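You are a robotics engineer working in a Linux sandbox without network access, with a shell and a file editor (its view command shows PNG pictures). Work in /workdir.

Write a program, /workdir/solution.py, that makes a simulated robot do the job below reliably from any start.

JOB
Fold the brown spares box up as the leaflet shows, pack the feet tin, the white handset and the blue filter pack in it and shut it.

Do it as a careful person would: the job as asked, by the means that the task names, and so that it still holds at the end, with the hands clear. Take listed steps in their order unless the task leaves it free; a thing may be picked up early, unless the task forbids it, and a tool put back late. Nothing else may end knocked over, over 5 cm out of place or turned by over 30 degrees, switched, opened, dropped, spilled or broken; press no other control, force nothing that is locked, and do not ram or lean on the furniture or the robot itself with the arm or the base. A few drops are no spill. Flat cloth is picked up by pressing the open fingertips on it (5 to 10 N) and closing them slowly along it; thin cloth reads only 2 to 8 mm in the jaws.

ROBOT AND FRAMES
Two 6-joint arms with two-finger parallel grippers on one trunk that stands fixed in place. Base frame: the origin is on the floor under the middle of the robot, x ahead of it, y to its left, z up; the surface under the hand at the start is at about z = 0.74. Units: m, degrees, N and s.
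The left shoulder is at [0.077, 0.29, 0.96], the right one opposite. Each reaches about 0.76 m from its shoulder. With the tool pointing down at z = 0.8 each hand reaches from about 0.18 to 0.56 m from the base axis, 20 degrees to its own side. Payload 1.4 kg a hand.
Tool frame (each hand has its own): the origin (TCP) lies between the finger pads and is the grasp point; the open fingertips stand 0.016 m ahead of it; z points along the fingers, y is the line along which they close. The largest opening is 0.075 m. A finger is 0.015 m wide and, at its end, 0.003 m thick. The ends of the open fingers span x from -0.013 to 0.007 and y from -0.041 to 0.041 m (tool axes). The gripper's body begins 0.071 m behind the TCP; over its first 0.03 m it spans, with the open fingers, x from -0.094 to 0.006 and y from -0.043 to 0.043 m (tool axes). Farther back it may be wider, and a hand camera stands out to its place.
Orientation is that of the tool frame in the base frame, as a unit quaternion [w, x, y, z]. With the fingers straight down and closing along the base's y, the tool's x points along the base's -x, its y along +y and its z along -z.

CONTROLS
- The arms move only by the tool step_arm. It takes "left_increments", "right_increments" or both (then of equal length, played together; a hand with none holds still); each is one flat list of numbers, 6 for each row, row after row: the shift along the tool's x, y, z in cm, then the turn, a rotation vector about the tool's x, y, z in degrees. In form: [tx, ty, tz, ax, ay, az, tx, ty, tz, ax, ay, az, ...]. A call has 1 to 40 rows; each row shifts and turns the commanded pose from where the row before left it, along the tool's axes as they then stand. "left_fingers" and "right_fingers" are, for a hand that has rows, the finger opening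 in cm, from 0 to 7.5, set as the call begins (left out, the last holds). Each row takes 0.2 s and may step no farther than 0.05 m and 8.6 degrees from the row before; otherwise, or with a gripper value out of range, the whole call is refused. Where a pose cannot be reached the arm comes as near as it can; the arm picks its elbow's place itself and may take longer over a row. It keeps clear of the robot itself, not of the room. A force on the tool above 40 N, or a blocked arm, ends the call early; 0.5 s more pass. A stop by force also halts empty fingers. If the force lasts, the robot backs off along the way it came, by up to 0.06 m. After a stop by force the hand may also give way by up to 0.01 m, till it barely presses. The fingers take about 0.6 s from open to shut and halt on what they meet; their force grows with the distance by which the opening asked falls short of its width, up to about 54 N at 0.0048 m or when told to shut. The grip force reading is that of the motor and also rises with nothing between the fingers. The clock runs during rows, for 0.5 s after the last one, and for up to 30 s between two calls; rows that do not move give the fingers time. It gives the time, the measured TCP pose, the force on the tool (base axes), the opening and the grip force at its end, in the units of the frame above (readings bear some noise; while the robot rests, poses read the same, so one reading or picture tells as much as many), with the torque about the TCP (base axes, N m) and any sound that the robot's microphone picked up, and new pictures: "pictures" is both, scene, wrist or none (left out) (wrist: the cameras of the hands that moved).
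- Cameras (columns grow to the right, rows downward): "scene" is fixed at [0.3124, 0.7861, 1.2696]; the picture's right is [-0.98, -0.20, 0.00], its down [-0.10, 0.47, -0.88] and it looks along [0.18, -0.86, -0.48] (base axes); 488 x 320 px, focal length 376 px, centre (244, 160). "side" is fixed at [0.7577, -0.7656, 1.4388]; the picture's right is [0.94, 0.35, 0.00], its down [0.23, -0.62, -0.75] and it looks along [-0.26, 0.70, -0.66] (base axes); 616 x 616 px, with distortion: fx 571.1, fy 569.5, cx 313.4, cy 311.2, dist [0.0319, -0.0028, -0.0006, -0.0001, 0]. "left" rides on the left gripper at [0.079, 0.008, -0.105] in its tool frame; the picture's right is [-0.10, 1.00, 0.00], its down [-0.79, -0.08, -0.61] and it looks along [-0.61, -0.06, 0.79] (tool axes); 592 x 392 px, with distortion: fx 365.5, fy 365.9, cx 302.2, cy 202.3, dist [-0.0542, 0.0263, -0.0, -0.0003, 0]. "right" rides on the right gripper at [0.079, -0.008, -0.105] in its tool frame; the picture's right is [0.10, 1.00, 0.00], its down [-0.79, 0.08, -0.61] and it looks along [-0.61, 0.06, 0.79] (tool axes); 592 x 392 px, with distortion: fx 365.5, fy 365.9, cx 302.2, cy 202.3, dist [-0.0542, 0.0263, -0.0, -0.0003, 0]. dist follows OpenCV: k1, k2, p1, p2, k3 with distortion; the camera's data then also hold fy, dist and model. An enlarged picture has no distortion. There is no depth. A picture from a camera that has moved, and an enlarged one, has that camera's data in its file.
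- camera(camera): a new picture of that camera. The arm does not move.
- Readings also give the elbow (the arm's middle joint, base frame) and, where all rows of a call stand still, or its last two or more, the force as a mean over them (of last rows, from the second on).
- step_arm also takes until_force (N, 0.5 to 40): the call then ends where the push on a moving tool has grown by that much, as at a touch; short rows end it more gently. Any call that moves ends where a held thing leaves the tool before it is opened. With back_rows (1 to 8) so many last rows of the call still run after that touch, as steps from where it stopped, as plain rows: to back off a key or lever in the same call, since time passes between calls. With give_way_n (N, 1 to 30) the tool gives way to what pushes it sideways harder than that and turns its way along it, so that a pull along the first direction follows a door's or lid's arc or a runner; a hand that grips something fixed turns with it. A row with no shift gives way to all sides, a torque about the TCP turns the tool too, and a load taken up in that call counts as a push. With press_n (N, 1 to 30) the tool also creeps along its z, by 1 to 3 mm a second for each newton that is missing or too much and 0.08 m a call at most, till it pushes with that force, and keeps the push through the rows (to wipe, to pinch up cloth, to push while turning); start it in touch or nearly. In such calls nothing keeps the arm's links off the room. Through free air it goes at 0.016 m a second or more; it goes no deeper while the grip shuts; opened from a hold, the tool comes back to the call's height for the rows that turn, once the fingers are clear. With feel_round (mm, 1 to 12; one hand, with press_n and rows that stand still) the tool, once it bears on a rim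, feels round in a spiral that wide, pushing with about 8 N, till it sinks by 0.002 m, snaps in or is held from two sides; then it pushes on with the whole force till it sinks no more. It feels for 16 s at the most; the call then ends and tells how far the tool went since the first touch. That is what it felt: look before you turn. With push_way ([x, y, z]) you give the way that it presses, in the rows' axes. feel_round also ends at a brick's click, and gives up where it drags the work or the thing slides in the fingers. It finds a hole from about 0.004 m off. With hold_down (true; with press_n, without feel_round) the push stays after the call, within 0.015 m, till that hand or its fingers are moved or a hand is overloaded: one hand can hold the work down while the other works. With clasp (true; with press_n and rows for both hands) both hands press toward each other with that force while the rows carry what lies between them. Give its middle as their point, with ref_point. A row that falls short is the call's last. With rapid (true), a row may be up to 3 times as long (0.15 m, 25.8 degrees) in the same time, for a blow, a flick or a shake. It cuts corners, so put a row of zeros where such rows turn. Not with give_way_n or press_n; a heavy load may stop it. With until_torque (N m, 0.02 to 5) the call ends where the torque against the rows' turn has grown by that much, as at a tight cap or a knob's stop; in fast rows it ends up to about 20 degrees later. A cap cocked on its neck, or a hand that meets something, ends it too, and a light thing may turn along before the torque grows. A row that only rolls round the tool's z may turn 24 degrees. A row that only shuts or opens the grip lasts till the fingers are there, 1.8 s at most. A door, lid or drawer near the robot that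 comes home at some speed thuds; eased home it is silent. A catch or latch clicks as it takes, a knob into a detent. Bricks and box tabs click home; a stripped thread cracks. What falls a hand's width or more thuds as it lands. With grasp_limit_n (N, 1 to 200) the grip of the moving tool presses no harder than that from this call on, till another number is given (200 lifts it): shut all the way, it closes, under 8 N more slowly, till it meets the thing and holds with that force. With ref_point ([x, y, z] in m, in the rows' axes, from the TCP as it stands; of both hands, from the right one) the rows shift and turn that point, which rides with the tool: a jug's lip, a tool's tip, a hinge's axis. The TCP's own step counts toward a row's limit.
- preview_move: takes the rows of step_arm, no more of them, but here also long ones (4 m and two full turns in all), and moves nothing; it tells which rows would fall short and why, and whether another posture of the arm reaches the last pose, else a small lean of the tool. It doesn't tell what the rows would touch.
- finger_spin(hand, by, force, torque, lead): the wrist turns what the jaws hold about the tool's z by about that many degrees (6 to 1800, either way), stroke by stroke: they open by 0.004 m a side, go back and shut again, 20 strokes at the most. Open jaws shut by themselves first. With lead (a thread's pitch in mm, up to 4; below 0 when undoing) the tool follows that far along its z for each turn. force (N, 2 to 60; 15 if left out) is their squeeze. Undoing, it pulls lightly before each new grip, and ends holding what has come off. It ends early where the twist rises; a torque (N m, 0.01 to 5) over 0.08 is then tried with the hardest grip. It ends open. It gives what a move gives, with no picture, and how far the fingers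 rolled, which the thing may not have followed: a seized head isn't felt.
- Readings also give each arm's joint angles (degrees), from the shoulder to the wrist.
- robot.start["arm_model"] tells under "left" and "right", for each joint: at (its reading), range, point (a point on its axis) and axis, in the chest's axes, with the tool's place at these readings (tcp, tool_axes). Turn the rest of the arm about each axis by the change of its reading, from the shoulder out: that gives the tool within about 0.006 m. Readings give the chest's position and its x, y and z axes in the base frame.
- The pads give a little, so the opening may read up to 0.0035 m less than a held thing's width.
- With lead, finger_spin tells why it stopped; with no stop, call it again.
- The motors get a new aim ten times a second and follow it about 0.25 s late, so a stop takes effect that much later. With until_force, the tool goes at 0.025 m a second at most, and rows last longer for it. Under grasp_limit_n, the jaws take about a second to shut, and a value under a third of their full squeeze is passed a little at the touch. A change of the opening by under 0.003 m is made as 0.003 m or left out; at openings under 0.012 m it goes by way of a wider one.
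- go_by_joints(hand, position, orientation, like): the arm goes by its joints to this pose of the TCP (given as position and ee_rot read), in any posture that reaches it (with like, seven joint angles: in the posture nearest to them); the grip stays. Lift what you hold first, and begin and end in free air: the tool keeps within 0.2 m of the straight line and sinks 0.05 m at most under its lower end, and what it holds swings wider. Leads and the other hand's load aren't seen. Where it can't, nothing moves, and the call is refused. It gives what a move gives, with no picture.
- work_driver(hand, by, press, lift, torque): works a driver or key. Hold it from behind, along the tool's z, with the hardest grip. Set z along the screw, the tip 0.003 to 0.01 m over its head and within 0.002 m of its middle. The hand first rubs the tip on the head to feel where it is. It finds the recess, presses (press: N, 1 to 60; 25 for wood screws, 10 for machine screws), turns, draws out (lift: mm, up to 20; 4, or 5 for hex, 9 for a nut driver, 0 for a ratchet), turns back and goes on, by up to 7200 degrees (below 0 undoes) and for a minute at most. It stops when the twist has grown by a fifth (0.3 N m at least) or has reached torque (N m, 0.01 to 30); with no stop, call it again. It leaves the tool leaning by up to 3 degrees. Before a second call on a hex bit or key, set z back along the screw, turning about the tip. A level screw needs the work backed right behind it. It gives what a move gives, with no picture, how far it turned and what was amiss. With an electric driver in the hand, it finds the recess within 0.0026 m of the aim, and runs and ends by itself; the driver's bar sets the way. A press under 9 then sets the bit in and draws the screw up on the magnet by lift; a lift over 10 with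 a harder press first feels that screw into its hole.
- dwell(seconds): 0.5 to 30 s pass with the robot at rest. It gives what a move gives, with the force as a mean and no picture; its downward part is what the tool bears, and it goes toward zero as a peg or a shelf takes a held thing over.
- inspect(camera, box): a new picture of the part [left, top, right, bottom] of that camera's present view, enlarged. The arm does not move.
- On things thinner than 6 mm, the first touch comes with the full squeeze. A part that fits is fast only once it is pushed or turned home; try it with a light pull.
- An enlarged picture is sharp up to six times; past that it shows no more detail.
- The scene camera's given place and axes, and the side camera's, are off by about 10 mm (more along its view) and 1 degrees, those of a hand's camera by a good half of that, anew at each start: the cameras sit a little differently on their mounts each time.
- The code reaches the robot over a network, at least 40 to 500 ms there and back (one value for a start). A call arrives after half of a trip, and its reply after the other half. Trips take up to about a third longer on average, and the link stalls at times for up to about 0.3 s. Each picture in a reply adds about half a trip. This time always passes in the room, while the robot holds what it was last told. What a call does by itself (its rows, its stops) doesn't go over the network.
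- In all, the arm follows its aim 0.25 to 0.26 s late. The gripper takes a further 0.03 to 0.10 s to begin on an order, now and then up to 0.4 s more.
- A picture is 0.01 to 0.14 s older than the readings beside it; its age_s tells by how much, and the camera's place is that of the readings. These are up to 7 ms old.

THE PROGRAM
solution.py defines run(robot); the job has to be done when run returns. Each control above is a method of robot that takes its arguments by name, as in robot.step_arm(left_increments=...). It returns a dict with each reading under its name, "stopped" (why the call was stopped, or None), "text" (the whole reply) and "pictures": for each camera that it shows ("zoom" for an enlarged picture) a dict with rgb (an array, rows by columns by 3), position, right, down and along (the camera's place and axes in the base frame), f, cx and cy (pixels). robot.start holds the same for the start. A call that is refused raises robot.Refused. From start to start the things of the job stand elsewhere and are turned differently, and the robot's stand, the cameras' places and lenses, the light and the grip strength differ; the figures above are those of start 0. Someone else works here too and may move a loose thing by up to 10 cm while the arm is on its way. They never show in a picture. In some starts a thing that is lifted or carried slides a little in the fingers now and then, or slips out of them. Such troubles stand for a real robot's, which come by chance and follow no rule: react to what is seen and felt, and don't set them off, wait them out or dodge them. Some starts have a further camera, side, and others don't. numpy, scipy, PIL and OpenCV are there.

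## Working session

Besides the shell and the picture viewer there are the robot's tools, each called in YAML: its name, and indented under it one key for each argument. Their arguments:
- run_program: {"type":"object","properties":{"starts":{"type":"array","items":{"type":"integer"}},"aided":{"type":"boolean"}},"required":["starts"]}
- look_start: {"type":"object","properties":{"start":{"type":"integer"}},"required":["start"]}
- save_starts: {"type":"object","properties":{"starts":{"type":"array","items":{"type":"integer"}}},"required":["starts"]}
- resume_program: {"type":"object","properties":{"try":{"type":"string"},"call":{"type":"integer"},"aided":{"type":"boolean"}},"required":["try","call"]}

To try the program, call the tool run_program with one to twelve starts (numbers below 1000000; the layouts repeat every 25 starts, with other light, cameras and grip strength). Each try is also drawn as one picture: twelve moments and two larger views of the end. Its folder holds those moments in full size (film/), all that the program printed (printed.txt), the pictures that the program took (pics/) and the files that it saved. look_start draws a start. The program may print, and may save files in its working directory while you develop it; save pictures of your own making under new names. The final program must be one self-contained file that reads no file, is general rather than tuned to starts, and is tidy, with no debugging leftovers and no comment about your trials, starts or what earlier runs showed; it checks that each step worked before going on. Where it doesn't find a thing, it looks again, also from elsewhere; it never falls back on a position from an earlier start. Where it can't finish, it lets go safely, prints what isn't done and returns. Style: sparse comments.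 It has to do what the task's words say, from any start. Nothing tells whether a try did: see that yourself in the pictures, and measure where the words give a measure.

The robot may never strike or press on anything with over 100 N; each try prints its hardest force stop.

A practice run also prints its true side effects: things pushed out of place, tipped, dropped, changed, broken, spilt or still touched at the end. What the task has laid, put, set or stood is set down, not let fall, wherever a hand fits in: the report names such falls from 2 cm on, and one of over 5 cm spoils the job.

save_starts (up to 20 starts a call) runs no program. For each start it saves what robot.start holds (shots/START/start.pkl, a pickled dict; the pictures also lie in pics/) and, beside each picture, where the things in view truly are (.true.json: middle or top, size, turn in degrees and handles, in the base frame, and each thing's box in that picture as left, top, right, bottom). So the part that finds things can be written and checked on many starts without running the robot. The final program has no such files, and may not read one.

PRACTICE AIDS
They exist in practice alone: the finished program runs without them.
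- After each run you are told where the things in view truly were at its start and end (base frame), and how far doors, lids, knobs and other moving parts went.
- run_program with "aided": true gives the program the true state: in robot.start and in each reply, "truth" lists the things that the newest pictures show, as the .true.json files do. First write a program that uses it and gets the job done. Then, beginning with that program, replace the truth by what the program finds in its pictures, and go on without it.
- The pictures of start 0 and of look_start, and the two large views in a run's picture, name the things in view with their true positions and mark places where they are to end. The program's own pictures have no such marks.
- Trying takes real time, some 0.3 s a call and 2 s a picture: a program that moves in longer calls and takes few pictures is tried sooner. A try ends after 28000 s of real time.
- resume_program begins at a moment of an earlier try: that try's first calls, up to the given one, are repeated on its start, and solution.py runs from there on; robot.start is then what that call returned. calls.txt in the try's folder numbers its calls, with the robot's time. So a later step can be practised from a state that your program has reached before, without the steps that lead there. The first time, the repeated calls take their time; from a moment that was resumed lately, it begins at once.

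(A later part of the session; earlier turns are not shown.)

```bash
cd /workdir; cat src/65_move.py src/75_order.py
```

```text
# ---------------------------------------------------------------- moving things about

SLIDING = dict(x=(-20, 25, 50, 2), heading=(-80, 0, 80, 4), lean=(0, 0, 45, 15))


class Mover(Worker):
    """Slides the box and fetches, carries and sets down the things."""

    def stroke(self, tracks, press, opening=0, pull=0.6, step=0.008):
        """Presses fingertips on something and draws it along; a track gives the poses from 0 to 1."""
        def pose(track, t, height, force=0.0, share=0.0):
            push = force * (share * unit(track(t + 0.1)[0] - track(t)[0]) - UP)
            return *raised(track(t), height), np.r_[push, 0, 0, 0]

        def go(*points, **options):
            self.arms.move({h: [pose(track, *p) for p in points] for h, track in tracks.items()}, **options)

        self.arms.travel({h: pose(track, 0, 0.09) for h, track in tracks.items()}, fingers=opening, grasp_limit_n=HARD)
        go((0, 0.012), rest=0)
        go((0, 0), (0, 0, press), step=0.004)
        go(*[(t, 0, press, pull) for t in (0.1, 0.4, 0.7, 1.0)], step=step)
        go((1, 0), (1, 0.012), (1, 0.1))

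    def track_to(self, place, c):
        """The poses of a fingertip that goes along with the box from where that lies to a place."""
        start, change = self.box.place, place - self.box.place
        change[2] = wrap(change[2], 2 * np.pi)

        def pose(t):
            heading = c.heading + t * np.degrees(change[2])
            return box_frame(*(start + change * t), self.box.mirror).at(c.x, c.y, CARD), tool_axes(heading, c.lean, heading)
        return pose

    def slide(self, place):
        """Slides the box to a place with both hands, aiming a little beyond it as the fingers slip."""
        box = self.box
        place = place + np.clip(0.5 * wrap(place - box.place, 2 * np.pi), *np.outer((-1, 1), (0.004, 0.008, 0.05)))

        def stages(c):
            track = self.track_to(place, c)
            yield {c.hand: ([raised(track(0), 0.08), raised(track(1), 0.08), track(1)], 0)}
            if c.y < HALF and max(box.angles["side", k] for k in (NEAR, FAR)) > 30:
                yield room_in_box(box.frame, track(0), 0) + 15

        plans = [self.plan(stages, hand={self.front_hand: 0}, y=(-50, -30, 10, 2), **SLIDING),
                 self.plan(stages, hand={self.back_hand: 0}, y=(180, 230, 265, 2), **SLIDING)]
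        tracks = {c.hand: self.track_to(place, c) for c in plans}
        box.place = place - 0.25 * wrap(place - box.place, 2 * np.pi)
        self.stroke(tracks, 8)

    def draw_out(self, place, pin, firmly):
        """Draws the blank out from under cloth that the other hand holds down on the table."""
        def stages(c):
            track = self.track_to(place, c)
            c.hold = pin, tool_axes(c.pin_heading, c.pin_lean, c.pin_heading), vec(0, 0, -4, 0, 0, 0)
            pulling = *track(1), np.r_[c.press * (unit(track(1)[0] - track(0)[0]) - UP), 0, 0, 0]
            yield {c.hand: ([raised(track(0), 0.08), raised(track(1), 0.08), pulling], 60),
                   other(c.hand): ([c.hold, raised(c.hold, 0.1)], c.spread)}

        c = self.plan(stages, hand=dict.fromkeys(HANDS, 0), x=(-60, 25, 50, 2), y=(-35, 60, 250, 4),
                      heading=(-110, 0, 110, 4), lean=(0, 0, 45, 15), pin_heading=(-100, 0, 100, 1),
                      pin_lean=(0, 0, 60, 10), spread={40 * firmly: 0}, press=(9, 21, 21, 25) if firmly else {9: 0})
        track = self.track_to(place, c)
        self.rest(c.hand)
        self.hold_down(c)
        self.box.place = place - 0.5 * wrap(place - self.box.place, 2 * np.pi)
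        if firmly:
            self.go(other(c.hand), self.arms.standing(other(c.hand)), fingers=0, rest=5)
            self.arms.bear(other(c.hand), -14 * UP)
            self.stroke({c.hand: track}, c.press, 60, 0.9, 0.002)
        else:
            self.stroke({c.hand: track}, c.press, 60)

    def draw_in(self, thing, spot):
        """Hooks the fingertips over the far edge of a thing and draws it toward a spot."""
        hand, frame, shift = nearer_hand(thing.place), thing.frame(), np.r_[spot[:2] - thing.place[:2], 0]
        away = -unit(shift) @ frame.axes[:, :2]
        edge = np.min(thing.size[:2] / 2 / (1 if thing.round else np.abs(away) + 1e-6))
        start = frame.at(*(edge + 13) * away, thing.size[2] - 4)
        outward = bearing(start - arm_base(hand))

        def track(c):
            return lambda t: (start + t * shift, tool_axes(c.heading, c.lean * (1 - t * c.rise), outward))

        c = self.plan(lambda c: [{hand: ([raised(track(c)(t), z) for t in (0, 0.5, 1) for z in (0, 0.09)], 0)}],
                      heading=(outward - 112, outward, outward + 112, 6), lean=(0, 0, 64, 25), rise=(0, 0.5, 0.7, 4))
        self.rest(other(hand))
        self.stroke({hand: track(c)}, 3)
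        thing.place[:2] += 0.7 * shift[:2]

    def carry(self, thing, place, into_box=False):
        """Picks a thing up and sets it down at a place."""
        arms, width = self.arms, thing.size[1]
        around = np.concatenate([self.box.rim(), self.table.heaps]
                                + [t.outline() for t in self.things if t is not thing and t.place is not None])

        def grasp(c, at, floor=0.0):
            return thing.frame(at).pose(c.along, 0, 4 + floor + 0.5 * abs(c.tilt), c.heading, c.lean, c.tilt)

        def ends(c):
            here = thing.place * (1, 1, not thing.round) + (0, 0, c.spin)
            return grasp(c, here), grasp(c, place + (0, 0, c.turn), CARD * into_box)

        def hover(pose):
            return pose[0] + 0.02 * UP + pose[1] @ (0.022, 0, -0.08), pose[1]

        def stages(c):
            pick, put = ends(c)
            yield {c.hand: ([hover(pick), raised(pick, 0.1), pick, raised(put, 0.07), put], 75)}
            yield 1000 * cdist(finger_points(pick, 75), around).min() + 5
            yield 15 + 3 * (40 - abs(c.lean)) if c.lean * cosd(c.heading) < 0 else 50
            if into_box:
                yield 2 * room_in_box(self.box.frame, put, width + 8) + 20

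        turns = (dict(spin=(-180, 0, 180, 0), turn=(-180, 0, 180, 0), along=(0, 0, 0, 0), heading={0: 0}) if thing.round
                 else dict(spin={0: 0}, turn={0: 0, 180: 0}, along=(-5, 0, 5, 3), heading={0: 0, 180: 0}))
        c = self.plan(stages, 5, hand={nearer_hand(thing.place): 0}, lean=(-40, 0, 40, 8), tilt=(-6, 0, 6, 5), **turns)
        hand = c.hand
        self.rest(other(hand))
        planned = thing.place.copy()
        if not thing.find(self.views_from({hand: hover(ends(c)[0])}), self.table, 0.02, 0.5):
            raise Hindered(f"the {thing.name} is not under the hand")
        if np.hypot(*(thing.place - planned)[:2]) > 0.013:
            raise Hindered(f"the {thing.name} has been moved")
        thing.place[2] = planned[2] + wrap(thing.place[2] - planned[2], 180)
        pick, put = ends(c)

        load = (thing.outline() - thing.size[2] / 1000 * UP - pick[0]) @ pick[1]
        over_cloth = self.table.at(self.table.off_cloth, np.linspace(pick[0], put[0])).min() < 0.04
        height = 0.115 if over_cloth else 0.072

        def check_grip():
            if abs(arms.opening(hand) - width + 1.5) > 5:
                raise Hindered(f"the {thing.name} is not in the jaws")

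        def lower(pose):
            """Tells if the thing has come all the way down."""
            check_grip()
            self.go(hand, raised(pose, 0.06), raised(pose, 0.01), step=0.012, rest=0)
            self.go(hand, pose, (*pose[:2], vec(0, 0, -2, 0, 0, 0)), step=0.004)
            return arms.pose(hand)[0][2] < pose[0][2] + 0.012

        def take(start, end):
            self.go(hand, raised(start, 0.025), raised(start, height), step=0.015)
            check_grip()
            arms.travel({hand: raised(end, height)}, load, preview=True)

        aimed = thing.place.copy()
        self.go(hand, raised(pick, 0.035), step=0.02, rest=2, pictures="wrist")
        if thing.find(self.newest_views([hand]), self.table, 0.06, 0.68) and np.hypot(*(thing.place - aimed)[:2]) > 0.01:
            raise Hindered(f"the {thing.name} has been moved")
        thing.place = aimed
        self.go(hand, pick, step=0.006)
        if arms.pose(hand)[0][2] > pick[0][2] + 0.008:
            raise Hindered(f"the fingers do not pass the {thing.name}")
        self.go(hand, pick, fingers=0, grasp_limit_n=thing.grip, rest=5)
        check_grip()
        try:
            take(pick, put)
        except Hindered:
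            put = pick
        if not lower(put) and put is not pick:
            take(put, pick)
            put = pick
            lower(put)
        if put is not pick:
            thing.place = place.copy()
        arms.bear(hand, NO_PUSH, fingers=width + 10, rest=3)
        self.go(hand, raised(put, 0.03), raised(put, 0.1), step=0.012, rest=0)


# ---------------------------------------------------------------- keeping the work in order

# What a hand passes over when it comes in low for the front wall's edge, in the box's axes.
FRONT_APPROACH = [(x, y, 0) for x in (-15, 15, 45) for y in (-228, -248)]


class Arranger(Folder):
    """Keeps the box where both hands reach it, with nothing in their way, and repeats steps."""

    def attempt(self, what, step, *values):
        try:
            step(*values)
        except Hindered as why:
            print(f"{what}: {why}")
        self.clear()

    def loose_things(self):
        return [thing for thing in self.things if thing.place is not None and not (thing.packed or self.holds(thing))]

    def holds(self, thing):
        return self.box.angles["front"] > 80 and np.abs(self.box.frame.local(thing.outline())[:, :2]).max() < HALF + 2

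    def needed(self, places, creases):
        """For each place of the box, the points that it and the fingers at these creases take up."""
        shape = Shape(self.box.angles)
        local = shape.rim()[0][::4]
        if creases:
            points, outward, _ = shape.rim(carried_by(creases))
            local = np.r_[local, (points + 25 * outward)[points[:, 2] < 30][::4]]
        if "front" in creases and self.box.angles["front"] < 10:
            local = np.r_[local, FRONT_APPROACH]
        x, y = local[:, :2].T / 1000 * [[self.box.mirror], [1]]
        cos, sin = np.cos(places[:, 2:]), np.sin(places[:, 2:])
        return places[:, None, :2] + np.stack([x * sin + y * cos, y * sin - x * cos], -1)

    def drawbacks(self, places, creases, spare=0.0):
        """How badly each place of the box suits the work at these creases; without any, the packing."""
        box, table = self.box, self.table
        x, y, askew = places[:, 0], box.mirror * places[:, 1], wrap(np.degrees(places[:, 2]) + 90 * box.mirror)
        points = self.needed(places, creases)
        cost = ((x - 0.4) / 0.025) ** 2 + ((y - (0.1 if creases else 0.07)) / 0.03) ** 2 + (askew / 3.5) ** 2
        shortfalls = [table.edge + 0.075 - x, 0.004 - table.at(table.off_cloth, points).min(1)]
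        if creases and creases[0] in (("side", NEAR), ("wing", NEAR)) and box.angles[creases[0]] < 50:
            brink = self.crease_frame(creases[0]).at((WALL if "side" in creases[0] else WING) * cosd(box.angles[creases[0]]),
                                                     0 if "side" in creases[0] else 226)
            u, v, _ = box.frame.local(brink) / 1000
            inside = x + box.mirror * u * np.sin(places[:, 2]) + v * np.cos(places[:, 2]) - table.edge
            shortfalls += [max(0.38, table.edge + 0.096) - x, np.minimum(inside + 0.014, 0.026 - inside)]
        cost += ((np.maximum(np.array(shortfalls) + spare, 0) / 0.003) ** 2).sum(0)
        for thing in self.loose_things():
            cost += 3 * (table.at(table.off(thing.outline()), points).min(1) < 0.008 + spare)
        return cost

    def free_blank(self):
        """Draws the blank clear of any cloth in short strokes, watching that none comes along."""
        box, table, caught = self.box, self.table, False
        for tries in range(8):
            shape = Shape(box.angles)
            off_blank = table.off(*[box.frame.world(shape.rim([name])[0]) for name in PANELS])
            near, lying_on = (table.points[table.cloth & (off_blank < gap)] for gap in (0.012, 0.004))
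            if len(near) < 5:
                return
            places = box.place + np.mgrid[-0.05:0.051:0.01, -0.03:0.031:0.01, -0.1:0.11:0.05].reshape(3, -1).T
            start, best = box.place, places[np.argmin(self.drawbacks(places, (), 0.03))]
            beside = table.points[(table.off_cloth < -0.007) & (off_blank > (0.024 if caught else 0.016))]
            if len(lying_on) < 5 or not len(beside):
                self.attempt("sliding the box", self.slide, best)
            elif tries < 6:
                pin = beside[np.argmin((cdist(beside, lying_on) ** 2).mean(1))] + 0.004 * UP
                self.attempt("drawing the box out", self.draw_out, best, pin, caught)
            else:
                raise Failed("the box is caught in cloth")
            table.update(self.look() + self.views_of(nearer_hand(near.mean(0)), near.mean(0), 0.35), off_blank < 0.03)
            caught = caught or tries > 0 or np.hypot(*(box.place - start)[:2]) < 0.45 * np.hypot(*(best - start)[:2])

    def settle(self, creases=()):
        """Slides the box to a better place if need be, and takes the things out of its way."""
        box, table = self.box, self.table
        places = np.mgrid[0.33:0.47:0.004, 0.02:0.22:0.008, -96:-83:2].reshape(3, -1).T
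        places *= (1, box.mirror, np.radians(box.mirror))
        for _ in range(10):
            best = places[np.argmin(self.drawbacks(places, creases, 0.003))]
            way = np.array([(*box.place[:2], wrap(box.place[2], 2 * np.pi)), best])
            staying = np.subtract(*self.drawbacks(way, creases)) < 4
            way = way[[0, 0]] if staying else way
            taken = [*self.needed(np.linspace(*way, 12), ()), self.needed(way, creases)[1]]
            off_way = table.off(*taken)
            in_way = [thing for thing in self.loose_things() if table.at(off_way, thing.outline()).min() < 0.005]
            if in_way:
                thing = in_way[0]
                self.locate(thing)
                if table.at(off_way, thing.outline()).min() < 0.005:
                    self.attempt("making room", self.park, thing, taken + [self.needed(way, ["front", "back"])[1]])
                    self.look()
            elif staying:
                return
            else:
                self.attempt("sliding the box", self.slide, best)
                table.update(self.look(), off_way < 0.02)

    def room_round(self, thing, places, taken):
        """How far a thing would lie from everything else at each of these places."""
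        table = self.table
        others = [t.outline() for t in self.things if t is not thing and t.place is not None]
        room = np.minimum.reduce([table.inland, table.off_cloth, table.off(*taken, *others)])
        return np.array([table.at(room, thing.outline(place)).min() for place in places])

    def places_near(self, thing, turns):
        """Places round a thing, those first that are near it and within easy reach."""
        moves = np.mgrid[-0.3:0.2:0.012, -0.24:0.25:0.012].reshape(2, -1).T
        reach = np.linalg.norm(thing.place[:2] + moves - arm_base(nearer_hand(thing.place))[:2], axis=1)
        order = np.argsort(np.linalg.norm(moves, axis=1) + 4 * np.maximum(np.abs(reach - 0.36) - 0.11, 0))
        return np.array([(*(thing.place[:2] + move), turn) for move in moves[order] for turn in turns])

    def fetch(self, thing, place, into_box=False):
        """Carries a thing to a place; if it lies too far off to be picked up, draws it nearer."""
        try:
            self.carry(thing, place, into_box)
        except Cramped:
            places, rim = self.places_near(thing, thing.place[2:]), [self.box.rim()]
            now = self.room_round(thing, [thing.place], rim)[0]
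            for t in (1.0, 0.8, 0.6, 0.4, 0.2):
                room = self.room_round(thing, thing.place + t * (places - thing.place), rim)
                places = places[room > min(now - 0.004 + 0.03 * t, 0.02 * t)]
            if not len(places) or self.holds(thing):
                raise
            self.draw_in(thing, places[0])

    def park(self, thing, taken):
        places = self.places_near(thing, (thing.place[2], 0))
        places = places[self.room_round(thing, places, taken) > 0.02]
        if not len(places):
            raise Hindered(f"there is no free place for the {thing.name}")
        self.fetch(thing, places[0])

    def repeat(self, what, step, done, creases, tries=4, will_do=None, hoped=None):
        """Does a step and looks, until it is done."""
        for self.retries in range(tries):
            if done():
                return
            self.settle(creases)
            self.attempt(what, step)
            self.look(creases, hoped)
        if not (will_do or done)():
            raise Failed(what)
```

```bash
cd /workdir; cat src/80_job.py src/90_run.py; cat exp/dev.py exp/b1.py; cat tools/build.sh
```

```text
# ---------------------------------------------------------------- the job

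class Job(Arranger):
    def fold_sides(self):
        angles = self.box.angles

        def lift(k):
            self.pinch(("side", k), WALL, (-40, 0, 40, 3), 135)

        def set_upright(k):
            if angles["side", k] < 68 and self.retries % 2:
                lift(k)
            else:
                self.push_side(k, max(20 - 2.5 * self.retries, 15))

        for k in (FAR, NEAR):
            self.repeat("raising a side", lambda: lift(k), lambda: angles["side", k] > 50, [("side", k)], 14)
        for k in (FAR, NEAR):
            self.repeat("setting a side upright", lambda: set_upright(k), lambda: angles["side", k] > 82,
                        carried_by([("side", k)]), 5, lambda: angles["side", k] > 70)

    def fold_ear(self, k, end):
        angles, ear = self.box.angles, ("ear", k, end)
        least, top = (87, 182) if end == BACK else (82, 172)
        self.repeat("turning an ear in", lambda: self.sweep_ear(k, end, top + 7 * (self.retries + (k == FAR))),
                    lambda: angles[ear] > least, [("side", k), ear], 4, lambda: angles[ear] > least - 8, (80, 90))

    def fold_ears(self):
        for end in (BACK, FRONT):
            for k in (NEAR, FAR):
                self.fold_ear(k, end)

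    def fold_front(self):
        angles, wall = self.box.angles, ["front", "ridge", "inner"]

        def turned():
            return sum(angles[name] for name in wall)

        def lift():
            self.pinch("inner", INNER + RIDGE / 2, (-13, -12, -11, 3), 75, (14, 15, 16, 1), 20, [90])

        def crease():
            if turned() < 30 and self.retries % 2:
                lift()
            else:
                self.crease_ridge()

        self.repeat("lifting the inner wall's edge", lift, lambda: turned() > max(23 - self.retries, 16), ["inner"], 12)
        for k in (NEAR, FAR):
            self.repeat("setting a side upright", lambda: self.push_side(k),
                        lambda: angles["side", k] > 84, [("side", k)], 1, lambda: True)
        self.repeat("creasing the front wall's top", crease, lambda: turned() > 70, wall[:2], 7, hoped=(22, 46))
        self.repeat("locking the front wall", self.roll_front, lambda: angles["front"] > 68 and "click" in self.arms.heard,
                    wall, 5, lambda: angles["front"] > 78, (90, 90, 90))
        locked = wall + [name for k in (NEAR, FAR) for name in (("side", k), ("ear", k, FRONT))]
        angles.update(dict.fromkeys(locked, 89.5))
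        self.attempt("spreading the sides", self.spread_sides)
        self.look()

    def crease_lid(self):
        angles = self.box.angles
        for k in (FAR, NEAR):
            wing = "wing", k
            self.repeat("folding a wing of the lid", lambda: self.pinch(wing, WING, (200, 226, 252, 3), 170),
                        lambda: angles[wing] > 84, [wing], 16, lambda: angles[wing] > 76)
        self.repeat("folding the lid's flap", lambda: self.pinch("flap", FLAP, (-20, 0, 20, 3), 95, inside=30),
                    lambda: angles["flap"] > 26, ["flap"], 10, lambda: angles["flap"] > 18)

    def square_back_ears(self):
        """Nudges the back ears in if they have come to stand in the back wall's way."""
        ears = [("ear", k, BACK) for k in (NEAR, FAR)]
        self.look(ears)
        for ear in ears:
            for top in (104, 110 if self.tin.packed else 182):
                if self.box.angles[ear] < 85:
                    self.attempt("turning an ear in", self.sweep_ear, ear[1], BACK, top)
                    self.look(ears)

    def pack(self, thing):
        for tries in range(10):
            self.locate(thing)
            frame = self.box.frame
            slot = np.r_[frame.at(*thing.slot[:2])[:2], bearing(frame.axes[:, 0]) + thing.slot[2]]
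            astray = cdist(thing.outline(), thing.outline(slot)).min(1).max()
            thing.packed = self.holds(thing) and astray < 0.011 + 0.003 * tries
            if thing.packed:
                return
            self.attempt(f"packing the {thing.name}", self.fetch, thing, slot, True)
            self.look()
        raise Failed(f"packing the {thing.name}")

    def pack_all(self):
        self.square_back_ears()
        for thing in self.things:
            self.settle()
            self.pack(thing)

    def close(self):
        angles, lid = self.box.angles, ["back", "lid", "flap"]

        def raise_back_wall():
            self.square_back_ears()
            self.raise_lid()

        self.repeat("raising the back wall", raise_back_wall, lambda: angles["back"] > 15, lid, hoped=(25, 0, 52))
        self.repeat("shutting the lid", self.shut_lid, lambda: angles["back"] + angles["lid"] > 174, lid, hoped=(89, 91, 88))


def run(robot):
    job = Job(robot)
    steps = {"finding the box": job.survey, "freeing it": job.free_blank, "folding the sides up": job.fold_sides,
             "turning the ears in": job.fold_ears, "locking the front wall": job.fold_front,
             "folding the lid's wings and flap": job.crease_lid, "packing": job.pack_all, "shutting the lid": job.close}
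    try:
        for name in list(steps):
            steps[name]()
            del steps[name]
            print(f"Done: {name}.")
    except (Failed, Hindered, robot.Refused, ValueError) as why:
        job.clear()
        print(f"Gave up: {why}. Not done: {', '.join(steps)}.")
        return
    print("The box is folded, packed and shut.")


import zlib, pickle, traceback, builtins, time
_out=open('out.txt','w');T0=time.time()
def print(*a):
    if 'stopped in row' not in str(a[0]): builtins.print(*a,file=_out,flush=True)
np.set_printoptions(precision=1, suppress=True, linewidth=200)
def short(n): return n if isinstance(n,str) else n[0][0]+'NF'[n[1]<0]+('' if len(n)<3 else 'bf'[n[2]<0])
def true_name(n,m):
    if isinstance(n,str): return {'front':'front wall','ridge':'wall top','inner':'inner wall','back':'back wall','lid':'lid','flap':'lid flap'}.get(n)
    w='right' if n[1]*m>0 else 'left'
    return {'side':w+' side','wing':w+' lid wing','ear':w+(' back ear' if n[-1]>0 else ' front ear')}.get(n[0])
class Log:
    def __init__(s,robot):
        s._r=robot; s.start=robot.start; s.Refused=robot.Refused; s.T={}; s.fresh=set(); s.log=[('start',{},s.strip(robot.start))]; s.old={}; s.npic=0
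    def strip(s,r):
        s.T.update({t['name']:t for t in r.get('truth',[])})
        if 'truth' in r: s.fresh={t['name'] for t in r['truth']}
        return {k:v for k,v in r.items() if k!='pictures'}
    def __getattr__(s,n):
        def f(**k):
            if time.time()-T0>60*opt('LIMIT',70): raise Failed('REAL TIME LIMIT')
            r=getattr(s._r,n)(**k); s.log.append((n,k,s.strip(r)))
            if r.get('heard'): print('   heard',r['heard'])
            if r.get('stopped'): print('   STOP',[(x.name,x.lineno) for x in traceback.extract_stack() if x.name in {**vars(Folder),**vars(Mover)} or x.name in('withdraw','clear','views_from')][:1],'+%d'%(len(s.log)-1),r['stopped'].split(':',1)[-1][:52])
            return r
        return f
    def angles(s,m): return {n:s.T[k]['now'] for n in PANELS if (k:='brown spares box '+str(true_name(n,m))) in s.T}
    def place(s):
        T=s.T;b=T['brown spares box'];y=np.radians(b['yaw']);R2=rot(2,y)[:2,:2];M=[[1,0,0],[0,1,0],[0,0,.057]];r=[0,0,0]
        for n,p in (('right side',(.0865,0)),('left side',(-.0865,0)),('back wall',(0,.0865)),('front wall',(0,-.0865))):
            if 'brown spares box '+n in s.fresh:
                d=R2@p;M+=[[1,0,-d[1]],[0,1,d[0]]];r+=list(vec(*T['brown spares box '+n]['pivot'][:2])-b['centre'][:2]-d)
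        return np.r_[b['centre'][:2],y+np.pi/2]+np.linalg.lstsq(M,r,rcond=None)[0]
def pl(p): return '%.0f,%.0f,%.1f'%(p[0]*1000,p[1]*1000,wrap(np.degrees(p[2])))
def opt(k,d=None): return globals().get(k,d)
def tp(p): return '-' if p is None else '%.0f,%.0f,%.0f'%(p[0]*1000,p[1]*1000,wrap(p[2]))
class Dev(Job):
    def __init__(s,robot):
        s.R=Log(robot);super().__init__(s.R);s.marks={};s.n0=0;s.old={};s.looks=[];s.shots=[];s.tf=(vec(0,0,0),vec(0,0,0));s.busy=''
        if opt('SIM'):
            s.arms.cal={h:np.r_[np.zeros(17),-1,-1] for h in HANDS};SAG[:]=0;PLAY[:]=1e-5;DROOP[:]=0
            def find(t,*a): t.place=s.true_thing(t);return True
            Thing.find=find;Box.agreement=lambda *a:1;Table.update=lambda *a:0
        if opt('STATE'):
            m=pickle.loads(zlib.decompress(STATE));s.n0=m['call'];s.arms.__dict__.update(m['arms']);s.R.T=m['T'];s.box.__dict__.update(m['box']);s.__dict__.update(m['job'])
            for t,p in zip(s.things,m['things']): t.place=p
            s.make_table(*m['table'])
    def make_table(s,edge,top,cloth):
        t=s.table=Table.__new__(Table);t.points=level_grid(t.LOW,t.HIGH,t.CELL,TABLE);t.edge=edge
        if top is None: top=t.points[...,0]>edge;cloth=top&False;t.off_cloth=1+0.*top;t.heaps=np.zeros((0,3))
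        t.inland=t.CELL*signed_distance(~top);t.cloth=cloth;t.update([],False)
    def n(s): return s.n0+len(s.R.log)-1
    def mark(s,name,say=True):
        s.marks[name]=zlib.compress(pickle.dumps(dict(call=s.n(),T=s.R.T,arms={k:v for k,v in s.arms.__dict__.items() if k not in('robot','reading')},box=s.box.__dict__,
            things=[t.place for t in s.things],table=(s.table.edge,s.table.inland>0,s.table.cloth),
            job={k:v for k,v in s.__dict__.items() if k not in('R','arms','box','marks','n0','old','looks','shots','things','tin','table')})))
        if say: pickle.dump(s.marks,open('marks.pkl','wb'));print('==',name,s.n(),'%.0fmin'%((time.time()-T0)/60))
    def mine(s,p):
        a,b=s.tf;return np.r_[b[:2]+rot(2,b[2]-a[2])[:2,:2]@(p[:2]-a[:2]),p[2]+b[2]-a[2]]
    def true_place(s): return s.mine(s.R.place())
    def true_thing(s,t):
        if t.name in s.R.T: d=s.R.T[t.name];p=s.mine(vec(*d['centre'][:2],np.radians(d['yaw']+90*(not t.round))));return p*(1,1,180/np.pi)
    def changes(s,place,angles,key):
        d={'at':pl(place),**{short(n):str(round(a)) for n,a in angles.items()}};o=s.old.get(key,{});s.old[key]=d
        return ' '.join(f'{k}={v}' for k,v in d.items() if o.get(k,'0')!=v)
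    def true(s,key='t'): return s.changes(s.true_place(),s.R.angles(s.box.mirror),key) if s.R.T else ''
    def adopt(s): s.box.place=s.true_place();s.box.angles.update(s.R.angles(s.box.mirror))
    def newest_views(s,poses):
        if opt('SIM'): return []
        V=super().newest_views(poses)
        for v in V: v.n=s.n();s.shots.append(dict(n=s.n(),hand=v.hand,way=v.way,i=len(s.R.log)-1))
        return V
    def say_things(s):
        o=[]
        for t in s.things:
            T=s.true_thing(t);last=s.old.get(t.name)
            if t.place is not None and (last is None or np.hypot(*(t.place-last)[:2])>.008):
                s.old[t.name]=t.place.copy();o.append(t.name.split()[-1][:4]+'='+tp(t.place)+('' if T is None or np.hypot(*(T-t.place)[:2])<.005 else '!'+tp(T)))
        for n in ('orange t-shirt','folded orange t-shirt'):
            if n in s.R.T:
                c=1000*vec(*s.R.T[n]['centre'][:2]);d=c-s.old.setdefault(n,c)
                if np.hypot(*d-s.old.get(n+'d',0))>4: s.old[n+'d']=d;o.append('%s%+.0f%+.0f'%(n[:4].upper(),*d))
        return ' '.join(o)
    def survey(s):
        if opt('SIM'):
            s.box.mirror=1 if np.sin(s.R.place()[2])<0 else -1;s.adopt();s.make_table(opt('EDGE',.2),None,None);[t.find() for t in s.things];return
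        V=super().survey()
        if s.R.T: s.tf=(s.R.place(),s.box.place.copy())
        print('found',pl(s.box.place),'agree %.2f'%s.box.agreement(V),pl(s.tf[0]),'edge %.3f'%s.table.edge,s.say_things())
        return V
    def locate(s,t):
        super().locate(t);x=s.say_things()
        if x: print(s.n(),x)
    def attempt(s,what,step,*v):
        s.mark(s.n(),False);s.busy=str(s.n())+' '+(step.__name__ if step.__name__[0]!='<' else what.split()[0])
        if step==s.slide: s.busy+=' '+pl(v[0])
        if step==s.draw_out: s.busy+=' '+pl(v[0])+' PIN '+tp(v[1])+' FIRM'*int(v[2])
        super().attempt(what,step,*v)
    def look(s,creases=(),hoped=None):
        before=(s.box.place.copy(),dict(s.box.angles));k=len(s.shots)
        if opt('SIM') or opt('TRUTH'): s.box.follow=lambda *a:s.adopt()
        try: V=super().look(creases,hoped)
        finally:
            s.box.__dict__.pop('follow',0)
            s.looks.append(dict(n=s.n(),shots=s.shots[k:],creases=creases,hoped=hoped,before=before,after=(s.box.place.copy(),dict(s.box.angles)),true=(s.true_place(),s.R.angles(s.box.mirror)) if s.R.T else None,fresh=s.R.fresh,cal=dict(s.arms.cal),mirror=s.box.mirror))
        off=''
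        if s.R.T:
            d=s.box.place-s.true_place();d[2]=np.radians(wrap(np.degrees(d[2])));A=s.R.angles(s.box.mirror);o=s.old.get('off',{})
            bad={n:a for n,a in A.items() if abs(a-s.box.angles[n])>4};s.old['off']=bad
            off=' '.join([f'!at{pl(d)}']*bool(np.hypot(*d[:2])>.003 or abs(d[2])>.02)+[f'!{short(n)}={a:.0f}' for n,a in bad.items() if abs(a-o.get(n,999))>3 or n in creases])
        g=s.box.agreement(V)
        print(s.busy,'>',s.changes(s.box.place,s.box.angles,'v'),off,s.say_things(),'' if g>.85 and len(V)<5 else 'agree %.2f/%d'%(g,len(V)));s.true()
        if opt('SIM') and opt('SNAP'): SIM.snap(at=(0,.05,.03),fl=560,size=(330,250))
        return V
    def plan(s,stages,least=-10,**r):
        c=choose(s.arms,s.table.heaps,stages,r,s.rng);f=[x.name for x in traceback.extract_stack() if not x.name.startswith(('plan','<'))][-1]
        if opt('VERBOSE') or c.room<8: print('  plan',f,*[f'{k}={v:.2g}' if isinstance(v,float) and abs(v)<1 else f'{k}={v:.0f}' if isinstance(v,float) else v for k,v in vars(c).items() if isinstance(v,(float,str,int)) and (opt('VERBOSE') or not k.startswith('hold'))])
        if c.room<least: raise Cramped('no room')
        return c
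    def go(s,hand,*poses,**k):
        super().go(hand,*poses,**k);f=[x for x in traceback.extract_stack() if x.name in opt('TRACE',())]
        if f: B=s.box.frame;print(' ',s.n(),f[0].name[:5],hand[0],B.local(s.arms.pose(hand)[0]).round(),'w%.0f'%s.arms.opening(hand),np.round(s.arms.reading[hand+'_force']@B.axes),s.true())
def run(robot):
    J=Dev(robot);t=time.process_time();t0=time.strftime('%H:%M')
    try: body(J)
    except Failed as e: print('FAILED',e)
    except Exception: print(''.join(l+'\n' for l in traceback.format_exc().splitlines() if l.startswith('  File') or not l.startswith(' '))[-400:])
    finally:
        pickle.dump(J.marks,open('marks.pkl','wb'));pickle.dump(J.R.log,open('log.pkl','wb'));pickle.dump(dict(shots=J.shots,looks=J.looks,balances=J.balances,cal=J.arms.cal,tf=J.tf),open('looks.pkl','wb'));print('end',t0,time.strftime('%H:%M'),J.n(),'cpu %.0f'%(time.process_time()-t),J.true('e'))
def body(J):
    steps=dict(survey=J.survey,free=J.free_blank,sides=J.fold_sides,ears=J.fold_ears,front=J.fold_front,creased=J.crease_lid,packed=J.pack_all,shut=J.close)
    names=list(steps);a,_,b=opt('STEPS','-').partition('-')
    for n in names[names.index(a or 'survey'):names.index(b or ('shut' if _ else a))+1]: steps[n]();J.mark(n)
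#!/bin/bash
cd /workdir; cat src/[0-8]*.py exp/dev.py - > solution.py; python3 -m py_compile solution.py
```

```bash
cd /workdir; cat src/70_fold.py
```

```text
# ---------------------------------------------------------------- folding

class Folder(Mover):
    """The single moves that fold the box."""

    def crease_frame(self, name):
        """Axes on a crease that lies on the table: x out along its panel, y along the crease."""
        panel = PANELS[name]
        out = cross(UP, panel.axis)[:2]
        return self.box.frame.sub(*panel.hinge[:2], out, (0, 1) if out[0] else (-1, 0))

    def pinch(self, name, length, along, top, pitch=(-20, 0, 20, 10), inside=48, headings=(90, -90)):
        """One fingertip presses just inside a crease while the other lifts the panel by its edge."""
        arms, frame, angle = self.arms, self.crease_frame(name), self.box.angles[name]
        if name == "inner":
            frame, angle = frame.sub(-RIDGE / 2, 0, (1, 0), (0, 1)), angle + self.box.angles["ridge"]

        def stages(c):
            poses = [frame.pose(-back, c.y, z, c.heading, roll, c.pitch, width / 2, (0, 0, -press))
                     for back, z, roll, width, press in ((17, 80, 0, 75, 0), (22, 3, -2, 75, 20),
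                                                         (22, 3, 33, 55, 25), (inside, 3, 33, 15, 25))]
            return [{c.hand: (poses, 75)}]

        nearest = self.back_hand if PANELS[name].parent == "lid" else self.front_hand
        c = self.plan(stages, hand={nearest: 0, other(nearest): 1}, heading=dict.fromkeys(headings, 0),
                      y=along, pitch=pitch)
        hand = c.hand

        def pose(tip, roll, width, press=0.0, share=1.0):
            return frame.pose(*tip, c.heading, roll, c.pitch, width / 2, (0, 0, -press), share)

        def inner_tip():
            p, R = arms.pose(hand)
            closing = R[:, 1] * np.sign(R[:, 1] @ frame.axes[:, 0])
            return np.r_[frame.local(p - closing * arms.opening(hand) / 2000)[:2], floor + CARD]

        def span(roll):
            rise = length * sind(angle) + back * sind(roll) - (back + edge) * sind(first)
            return back * cosd(roll) + np.sqrt(max(length ** 2 - rise ** 2, 0)) + CARD / 2 * sind(angle)

        flat, steep = angle < 10, angle > 50
        floor = 6 * abs(sind(c.pitch))
        edge = max(length * cosd(angle), 0) + CARD / 2 * sind(angle)
        tip = vec(-min(69 - edge, 22 if flat else inside), c.y, floor + 1)
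        overhang = frame.at(edge, c.y)[0] < self.table.edge - 0.006
        first = 2 if steep else -2 - flat * max(self.retries % 4, 3 * overhang)
        last, grip = 27 if flat or name == "inner" else 33, 17 + self.retries if flat else 12
        wide = min(edge + 31, 75) if flat else 75
        arms.travel({hand: pose(tip + (5, 0, 80), first, wide)}, fingers=wide, rest=0)
        self.go(hand, pose(tip + (5, 0, 10), first, wide))
        self.go(hand, pose(tip, first, wide), step=0.004)
        press = pose(tip, first, wide, 20, 0.1 if flat else 1.0 if steep else 0.7)[2]
        arms.bear(hand, press)
        tip = inner_tip()
        arms.bear(hand, press, pose(tip, first, edge - tip[0]), rest=2, fingers=edge - tip[0] - 9, grasp_limit_n=grip)
        for _ in range(3):
            if angle < 20 and arms.grip(hand) < 0.7 * grip:
                self.squeeze(hand, arms.opening(hand) - 6, grip)
        tip, back = inner_tip(), arms.opening(hand) - edge
        try:
            for rolls in np.array_split(np.linspace(first, last, 6)[1:], 1 if angle < 25 else 2):
                self.go(hand, *[pose(tip, roll, span(roll) - 3, 25) for roll in rolls], turn=8,
                        fingers=span(rolls[-1]) - 6, holding=True)
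            least = max(back * sind(top) / sind(top - last) + 4, 12)
            while angle >= 25 and arms.opening(hand) > least + 3:
                before = arms.opening(hand)
                width = max(before - 9, least)
                self.go(hand, pose(tip, last, width, 25), fingers=width, holding=True)
                if arms.opening(hand) > before - 3:
                    break
        except Hindered:
            tip = inner_tip()
        widths = np.linspace(arms.opening(hand), 75, 4)[1:]
        for roll, width, press in zip((0.65 * last, 0.3 * last, 0), widths, (17, 17, 8)):
            self.go(hand, pose(tip, roll, width, press), fingers=width, turn=8, rest=0)
        self.go(hand, pose(tip, 0, 75), pose(tip + 12 * UP, 0, 75), pose(tip + 80 * UP, 0, 75), rest=0)

    def push_side(self, k, depth=None):
        """Pushes a raised side inward; given a depth, right over and down to it, to set its crease."""
        frame, angle = self.crease_frame(("side", k)), self.box.angles["side", k]
        if depth:
            sweep = [(80, 1), (100, 3), (120, 4), (135, 5)]
            presses = [(142, 10), (146, 14), (148, 17), (152, 20), (154, 23), (157, 25), (160, 27), (160, 30)]
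        else:
            sweep, presses = [(75, 0), (90, 1)], []

        def pose(c, a, push=0.0):
            x, z = polar(38, a) + polar(3, a - 90) + (0, 2)
            fx, fz = polar(push, min(a + 100, 258))
            return frame.pose(x, c.y, z, c.heading, c.lean, c.pitch, push=(fx, 0, fz))

        def start(c, z):
            return frame.pose(WALL * cosd(angle) + 17, c.y, z, c.heading, c.lean, c.pitch)

        # Two fingertips on the lid keep the box from turning.
        c = self.plan_held(lambda c: ([start(c, 85), start(c, 22), pose(c, *(sweep + presses)[-1])], 0),
                           press=min(22 + 3 * self.retries, 28), spread={65: 0}, hold_heading={180: 0},
                           hold_y=(170, 185, 240, 3), hold_lean_y={0: 0}, hand={self.front_hand: 0},
                           heading={90: 0, -90: 0}, y=(-35, -20, 0, 2), lean=(-20, -15, 20, 8), pitch=(-10, 0, 20, 8))
        self.begin_held(c, start(c, 85), 0)
        self.go(c.hand, start(c, 22), rest=0)
        self.go(c.hand, *[pose(c, a, push) for a, push in sweep], step=0.006)
        for a, push in presses:
            self.go(c.hand, pose(c, a, push), rest=2)
            if frame.local(self.arms.pose(c.hand)[0])[2] < depth:
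                break
        self.go(c.hand, *[pose(c, a) for a, _ in (sweep + presses[:1])[::-1]], pose(c, 65),
                raised(pose(c, 65), 0.06), step=0.015, rest=0)

    def spread_sides(self):
        """Nudges both sides outward, so that the lid's wings will pass inside them."""
        frame = self.box.frame

        def poses(c):
            return [frame.pose(x, c.y, z, c.heading, c.lean_x, c.lean_y, push=(push, 0, 0))
                    for x, z, push in ((-55, 90, 0), (-55, 35, 0), (-86, 35, -1), (-55, 35, 0), (55, 35, 0),
                                       (86, 35, 1), (55, 35, 0), (55, 100, 0))]

        c = self.plan_held(lambda c: (poses(c), 0), hold_y=(160, 185, 230, 3), hand={self.front_hand: 0},
                           heading={90: 0, -90: 0}, y=(-20, 0, 15, 2), lean_x=(-15, 0, 15, 8), lean_y=(-10, 0, 20, 8))
        self.begin_held(c, poses(c)[0], 0)
        self.go(c.hand, *poses(c)[1:3], step=0.012, rest=2)
        self.go(c.hand, *poses(c)[3:6], step=0.015, rest=2)
        self.go(c.hand, *poses(c)[6:], rest=0)

    def sweep_ear(self, k, end, top):
        """Sweeps an ear round to an angle; from nearly flat against its side it springs back square."""
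        frame = self.box.frame.sub(k * HALF, end * EAR_HINGE, (-k, 0), (0, end))
        slant, angle = 40 * cosd(self.box.angles["side", k]), self.box.angles["ear", k, end]
        angle = angle if angle > 30 else min(angle, -18)
        radius = 36 if end == BACK else 42

        def pose(c, a, gap=0.0, push=0.0):
            heading, normal = c.heading + c.turn * a, polar(1, -a)
            finger = frame.local(finger_points(frame.pose(0, 0, 24, heading, c.lean_x, c.lean_y), 0))
            lead = (finger[finger[:, 2] < WALL + 1, :2] @ normal).max() + CARD / 2 + gap
            x, y = polar(radius, 90 - a) - lead * normal - (slant, 0)
            return frame.pose(x, y, 24, heading, c.lean_x, c.lean_y, push=(*(push * normal), 0))

        def work(c):
            return [raised(pose(c, angle, 9), 0.06), pose(c, angle, 9), pose(c, 90), pose(c, top)], 0

        hand = self.back_hand if end == BACK else self.front_hand
        ranges = dict(heading=(35, 70, 110, 4) if k == NEAR else (90, 150, 200, 3),
                      turn=(-0.75, 0, 0, 2), lean_x=(-30, 0, 25, 6), lean_y=(-35, -10, 15, 6))
        c = (self.plan_packed(work, **ranges) if self.tin.packed
             else self.plan_held(work, hold_y=(-45, -25 * end, 40, 2), hand={hand: 0}, **ranges))
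        self.begin_held(c, raised(pose(c, angle, 9), 0.06), 0)
        self.go(hand, pose(c, angle, 9), step=0.015, rest=0)
        self.go(hand, *[pose(c, a, push=0.9) for a in np.linspace(angle, top, 12)], step=0.012)
        self.go(hand, *[pose(c, a) for a in (150, 120, 95, 75) if a < top], raised(pose(c, 75), 0.07), rest=0)

    def plan_front(self, poses, opening):
        return self.plan_held(lambda c: (poses, opening), hold_y=(5, 30, 45, 2), hand={self.front_hand: 0})

    def crease_ridge(self):
        """Raises the front wall, then bends it at its top crease with the jaws right up to that."""
        frame, hand = self.crease_frame("front"), self.front_hand
        wall, ridge, inner = (self.box.angles[name] for name in ("front", "ridge", "inner"))

        def held(angle, lean, beyond, lift=0.0, seat=0.0):
            x, z = polar(WALL, angle) + polar(beyond, 90 + lean) + (0, CARD / 2)
            fx, fz = polar(lift, angle + 90) - polar(seat, 90 + lean)
            return frame.pose(x, -15, z, 90, lean, push=(fx, 0, fz))

        def at_edge(beyond):
            x, z = polar(WALL, wall) + polar(RIDGE, wall + ridge) + polar(beyond, wall + ridge + inner)
            return frame.pose(x, -15, max(z + 2, 15), 90, first)

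        def go(*poses, **options):
            self.go(hand, *poses, step=0.008, rest=2, **options)

        def overhang():
            return np.linalg.norm(frame.local(self.arms.pose(hand)[0])[::2] - (0, CARD / 2)) - WALL

        first = np.clip(wall + ridge + inner - 90, -50, 15)
        c = self.plan_front([at_edge(30), held(88, 15, 36), held(35, 12, 65), held(0, 18, 2)], 26)
        self.begin_held(c, raised(at_edge(60), 0.07), 24)
        self.go(hand, at_edge(60), step=0.015, rest=0)
        go(at_edge(30))
        self.squeeze(hand, 0, 15)
        if not 1.2 < self.arms.opening(hand) < 6:
            raise Hindered("the jaws missed the inner wall")
        go(*[held(a, max(lean, first), 36, 1.5)
             for a, lean in ((12, -48), (25, -40), (45, -22), (65, -2), (86, 13)) if a > wall], holding=True)
        go(held(65, -8, 36), held(42, -28, 36))
        beyond = 1.5
        for opening in (26, 14, 14):
            self.squeeze(hand, opening)
            go(held(42, -28, beyond))
            if overhang() > 2.3:
                beyond -= min(overhang() - 1, 4)
                go(held(42, -28, beyond))
            self.squeeze(hand, 0)
            go(*[held(42 - 40 * t, -28 + 46 * t, 2, seat=4) for t in (0.25, 0.5, 0.75, 1)])
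            if overhang() < 3.7 or beyond < -5:
                break
            beyond -= 2
            go(held(21, -5, 4), held(42, -28, 4))
        go(held(0, 18, 2, seat=7), fingers=7)
        self.squeeze(hand, 0)
        go(held(20, 16, 3), held(35, 12, 3))
        self.squeeze(hand, 30)
        self.go(hand, held(35, 12, 75), step=0.015, rest=0)

    def roll_front(self):
        """Stands the front wall up, rolls it over the ears and presses its tabs into their slots."""
        arms, frame, hand = self.arms, self.crease_frame("front"), self.front_hand

        def behind(angle, lean, width, push=0.0, height=36):
            x, z = polar(height, angle) + polar(CARD / 2, angle - 90) + (0, CARD / 2)
            fx, fz = polar(push, angle + 90)
            return frame.pose(x, -15, z, 90, lean, 0, -width / 2, (fx, 0, fz))

        def astride(angle, width, z, press=0.0):
            x = CARD / 2 + 1.5 * z * cosd(angle)
            return frame.pose(x, -15, z, 90, 0, 0, -width / 2, (0, 0, -press), -1)

        def on_ridge(z):
            return frame.pose(-5, -5, z, 130)

        def go(*poses, **options):
            self.go(hand, *poses, step=0.008, rest=2, **options)

        def outside(x, z):
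            return frame.pose(x, -15, z, 90, -50, 0, -37)

        c = self.plan_front([outside(65, 30), behind(83, -60, 75), astride(81, 45, 28), on_ridge(50)], 45)
        arms.heard = ""
        if self.box.angles["front"] < 78:
            self.begin_held(c, outside(65, 100), 75)
            self.go(hand, outside(65, 30), rest=0)
            go(outside(58, 4), behind(max(self.box.angles["front"] - 15, 6), -50, 75))
            go(behind(50, -53, 75, 1), behind(70, -57, 75, 2.5))
            bias = self.home_in(hand, behind(81, -60, 75, 3), 0.0)
            if frame.local(arms.pose(hand)[0])[2] - 37 * sind(60) > WALL - 2:
                raise Hindered("the finger rode over the wall")
            for lean, width, height in ((-60, 61, 36), (-60, 47, 36), (-40, 41, 30)):
                bias = self.home_in(hand, behind(80, lean, width, 3, height), bias, fingers=width, grasp_limit_n=20)
            go(behind(81, -20, 41, 1.5, 25), astride(81, 41, 26, 6))
            try:
                for angle, width, z in ((83, 33, 22), (86, 25, 20), (88, 16, 20)):
                    go(astride(angle, width, z, 8), fingers=width)
                    if arms.opening(hand) > 38:
                        break
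                else:
                    go(astride(90, 10, 12), fingers=0, grasp_limit_n=HARD)
            except Hindered:
                arms.bear(self.back_hand, c.hold[2])
        else:
            self.begin_held(c, astride(90, 10, 110), 50)
            self.go(hand, astride(90, 10, 14), step=0.015)
            self.squeeze(hand, 0)
        for tries in range(5):
            if tries:
                go(astride(90, 12, 15, -3), fingers=15)
                go(astride(90, 10, 15), fingers=0, grasp_limit_n=7)
            self.squeeze(hand, 0, 7)
            if not 6.5 < arms.opening(hand) < 12:
                raise Hindered("the wall has not rolled over")
            if arms.grip(hand) < 15 + 2 * tries:
                go(astride(90, 10, 4, 16))
                go(astride(90, 10, 6))
            if "click" in arms.heard:
                break
        self.squeeze(hand, 50)
        self.go(hand, astride(90, 10, 65), step=0.015, rest=0)
        self.go(hand, on_ridge(60), fingers=0, rest=2)
        self.go(hand, on_ridge(50), step=0.004)
        for force in (12, 21 if "click" in arms.heard else 26):
            arms.bear(hand, -force * UP, rest=2)

    def plan_packed(self, work, avoid=None, press=16, **ranges):
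        """Plans work on the lid while the other hand holds the box down by the tin in it."""
        x, y, z = self.box.frame.local(self.tin.frame().at(0, 0, self.tin.size[2] + CARD))
        return self.plan_held(work, avoid, press, z, hold_x=(x - 2, x + 4, x + 10, 1), hold_y=(y - 10, y - 4, y + 2, 1),
                              hand={self.back_hand: 0}, **ranges)

    def raise_lid(self):
        """Sets the flap's crease, then lifts the lid by it, pulling so that the back wall folds."""
        frame, hand = self.box.frame, self.back_hand
        angle = self.box.angles["back"] + self.box.angles["lid"]
        first = np.clip(angle + self.box.angles["flap"] - 80, -30, 20)

        def pose(c, a, lean, beyond=18.0, pull=0.0, out=0.0):
            y, z = polar(WALL + LID, a) + polar(beyond, 90 + lean) + (HALF + out, CARD / 2)
            return frame.pose(c.x, y, z, 180, c.lean_x, lean, push=(0, *polar(pull, a + 11)))

        def work(c):
            return [raised(pose(c, angle, first, out=18), 0.07), pose(c, angle, first, out=18), pose(c, 0, 24),
                    pose(c, 45, 20), pose(c, c.top, c.last)], 40

        c = self.plan_packed(work, x=(-20, 0, 30, 2), top=(65, 82, 82, 8), last=(5, 15, 20, 2), lean_x=(-25, 0, 0, 4))
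        self.begin_held(c, raised(pose(c, angle, first, out=18), 0.07), 40)
        self.go(hand, pose(c, angle, first, out=18), step=0.015)
        self.go(hand, pose(c, angle, first), step=0.008, rest=0)
        self.go(hand, pose(c, angle, first), fingers=0, grasp_limit_n=20, rest=4)
        if not 1.2 < self.arms.opening(hand) < 8:
            raise Hindered("the jaws missed the flap")
        if angle < 10:
            self.go(hand, *[pose(c, 0, lean) for lean in np.linspace(first, 24, 5)], grasp_limit_n=HARD)
        self.go(hand, *[pose(c, a, np.interp(a, (0, 45, c.top), (24, 20, c.last)), pull=4)
                        for a in np.linspace(angle + 8, c.top, 8)], step=0.012, grasp_limit_n=25, holding=True)
        self.go(hand, pose(c, 60, 15), pose(c, 48, 12), pose(c, 36, 5), step=0.012)
        self.squeeze(hand, 44)
        self.go(hand, pose(c, 36, 5, 70), pose(c, 36, 5, 70, out=60), rest=0)

    def shut_lid(self):
        """One hand swings the lid over, then backs the box while the other tucks the flap in."""
        arms, frame, back, front = self.arms, self.box.frame, self.back_hand, self.front_hand
        angle, flap = self.box.angles["back"] + 0.8 * self.box.angles["lid"], self.box.angles["flap"]

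        def hinge(a):
            return polar(WALL, min(a, 90)) + (HALF, CARD / 2)

        def under(c, a, gap=6.0, push=0.8):
            lean = np.interp(a, (35, 90), (-45, c.lean))
            along = max(270 + lean, 180 + a)
            y, z = hinge(a) + polar(LID, a) + polar(36, along) + polar(gap, along + 90)
            return frame.pose(c.x, y, z, 180, c.lean_x, lean, push=(0, *polar(push, a + 90)))

        def on_lid(c, a, radius, gap=3.0):
            y, z = hinge(a) + polar(radius, a) + polar(gap, a - 90)
            return frame.pose(c.x, y, z, 180, c.lean_x, c.lean, push=(0, *polar(0.9, a + 90)))

        def backing(c, y, z, push=0.0):
            return frame.pose(10, y, z, 180, c.lean_x, c.lean, push=(0, -push, 0))

        def astride(y, z, lean, push=(0, 0)):
            y, z = polar(16, lean) + (y, z)
            return frame.pose(0, y, z, 180, 0, lean, push=(0, *push))

        def on_flap(a, fold, gap=2.5, push=0.0):
            tip = hinge(a) + polar(LID, a) + polar(20, a + fold) + polar(gap, a + fold - 90)
            return astride(*tip, max(a - 134, 27), polar(push, a + fold + 90))

        def work(c):
            return [under(c, angle, 35), under(c, 90), on_lid(c, 133, 128)], 0

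        halfway = frame.world(Shape({**self.box.angles, "back": 90, "lid": 42}).rim(carried_by(["lid"]))[0])
        c = self.plan_packed(work, halfway, 10, hold_heading=(170, 180, 190, 1), hold_lean_x=(-10, 0, 10, 3),
                             hold_lean_y=(35, 43, 48, 1), x=(-10, 0, 30, 3), lean=(-40, -20, -15, 4),
                             lean_x=(-25, 0, 0, 4))
        self.begin_held(c, raised(under(c, angle, 60), 0.08), 0)
        self.go(back, under(c, angle, 60, 0), under(c, angle, 14, 0), step=0.015, rest=0)
        self.go(back, *[under(c, a) for a in np.linspace(angle + 3, 90, 6)],
                *[on_lid(c, a, 128) for a in (100, 111, 122, 133)], step=0.012)
        radius = np.linalg.norm(frame.local(arms.pose(back)[0])[1:] - hinge(90))
        arms.bear(front, NO_PUSH)
        p, R = arms.pose(front)
        self.go(front, (p + 0.004 * UP, R), (p + 0.008 * UP - 0.09 * R[:, 2], R),
                frame.pose(0, -150, 110, 180, 0, 30), step=0.02, rest=0)
        self.go(back, on_lid(c, 142, radius), on_lid(c, 151, radius), step=0.012)
        self.go(front, on_flap(151, flap, 35), on_flap(151, flap, 12), fingers=30, rest=0)
        self.go(front, on_flap(153, flap + 8, push=0.8), step=0.005)
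        self.go(back, on_lid(c, 151, radius, 25)[:2], backing(c, HALF + 20, 75), backing(c, HALF + 20, 34), rest=0)
        self.go(back, backing(c, HALF + 4, 34), step=0.005)
        tuck = [on_flap(158, max(flap + 8, 82), push=1.5), on_flap(162, 104, push=4)]
        arms.move({front: tuck, back: [backing(c, HALF + 3, 34, push) for push in (1.5, 4)]}, step=0.005)
        self.go(front, on_flap(166, 112, push=4), on_flap(170, 110, push=4), step=0.005)
        arms.move({front: [astride(-76, 54, 25), astride(-83, 53, 5)], back: [backing(c, HALF + 4, 34)]}, step=0.005)
        self.go(front, astride(-84, 49, 0, (0, -5)), step=0.005, rest=2)
        self.go(back, backing(c, HALF + 15, 34))
```

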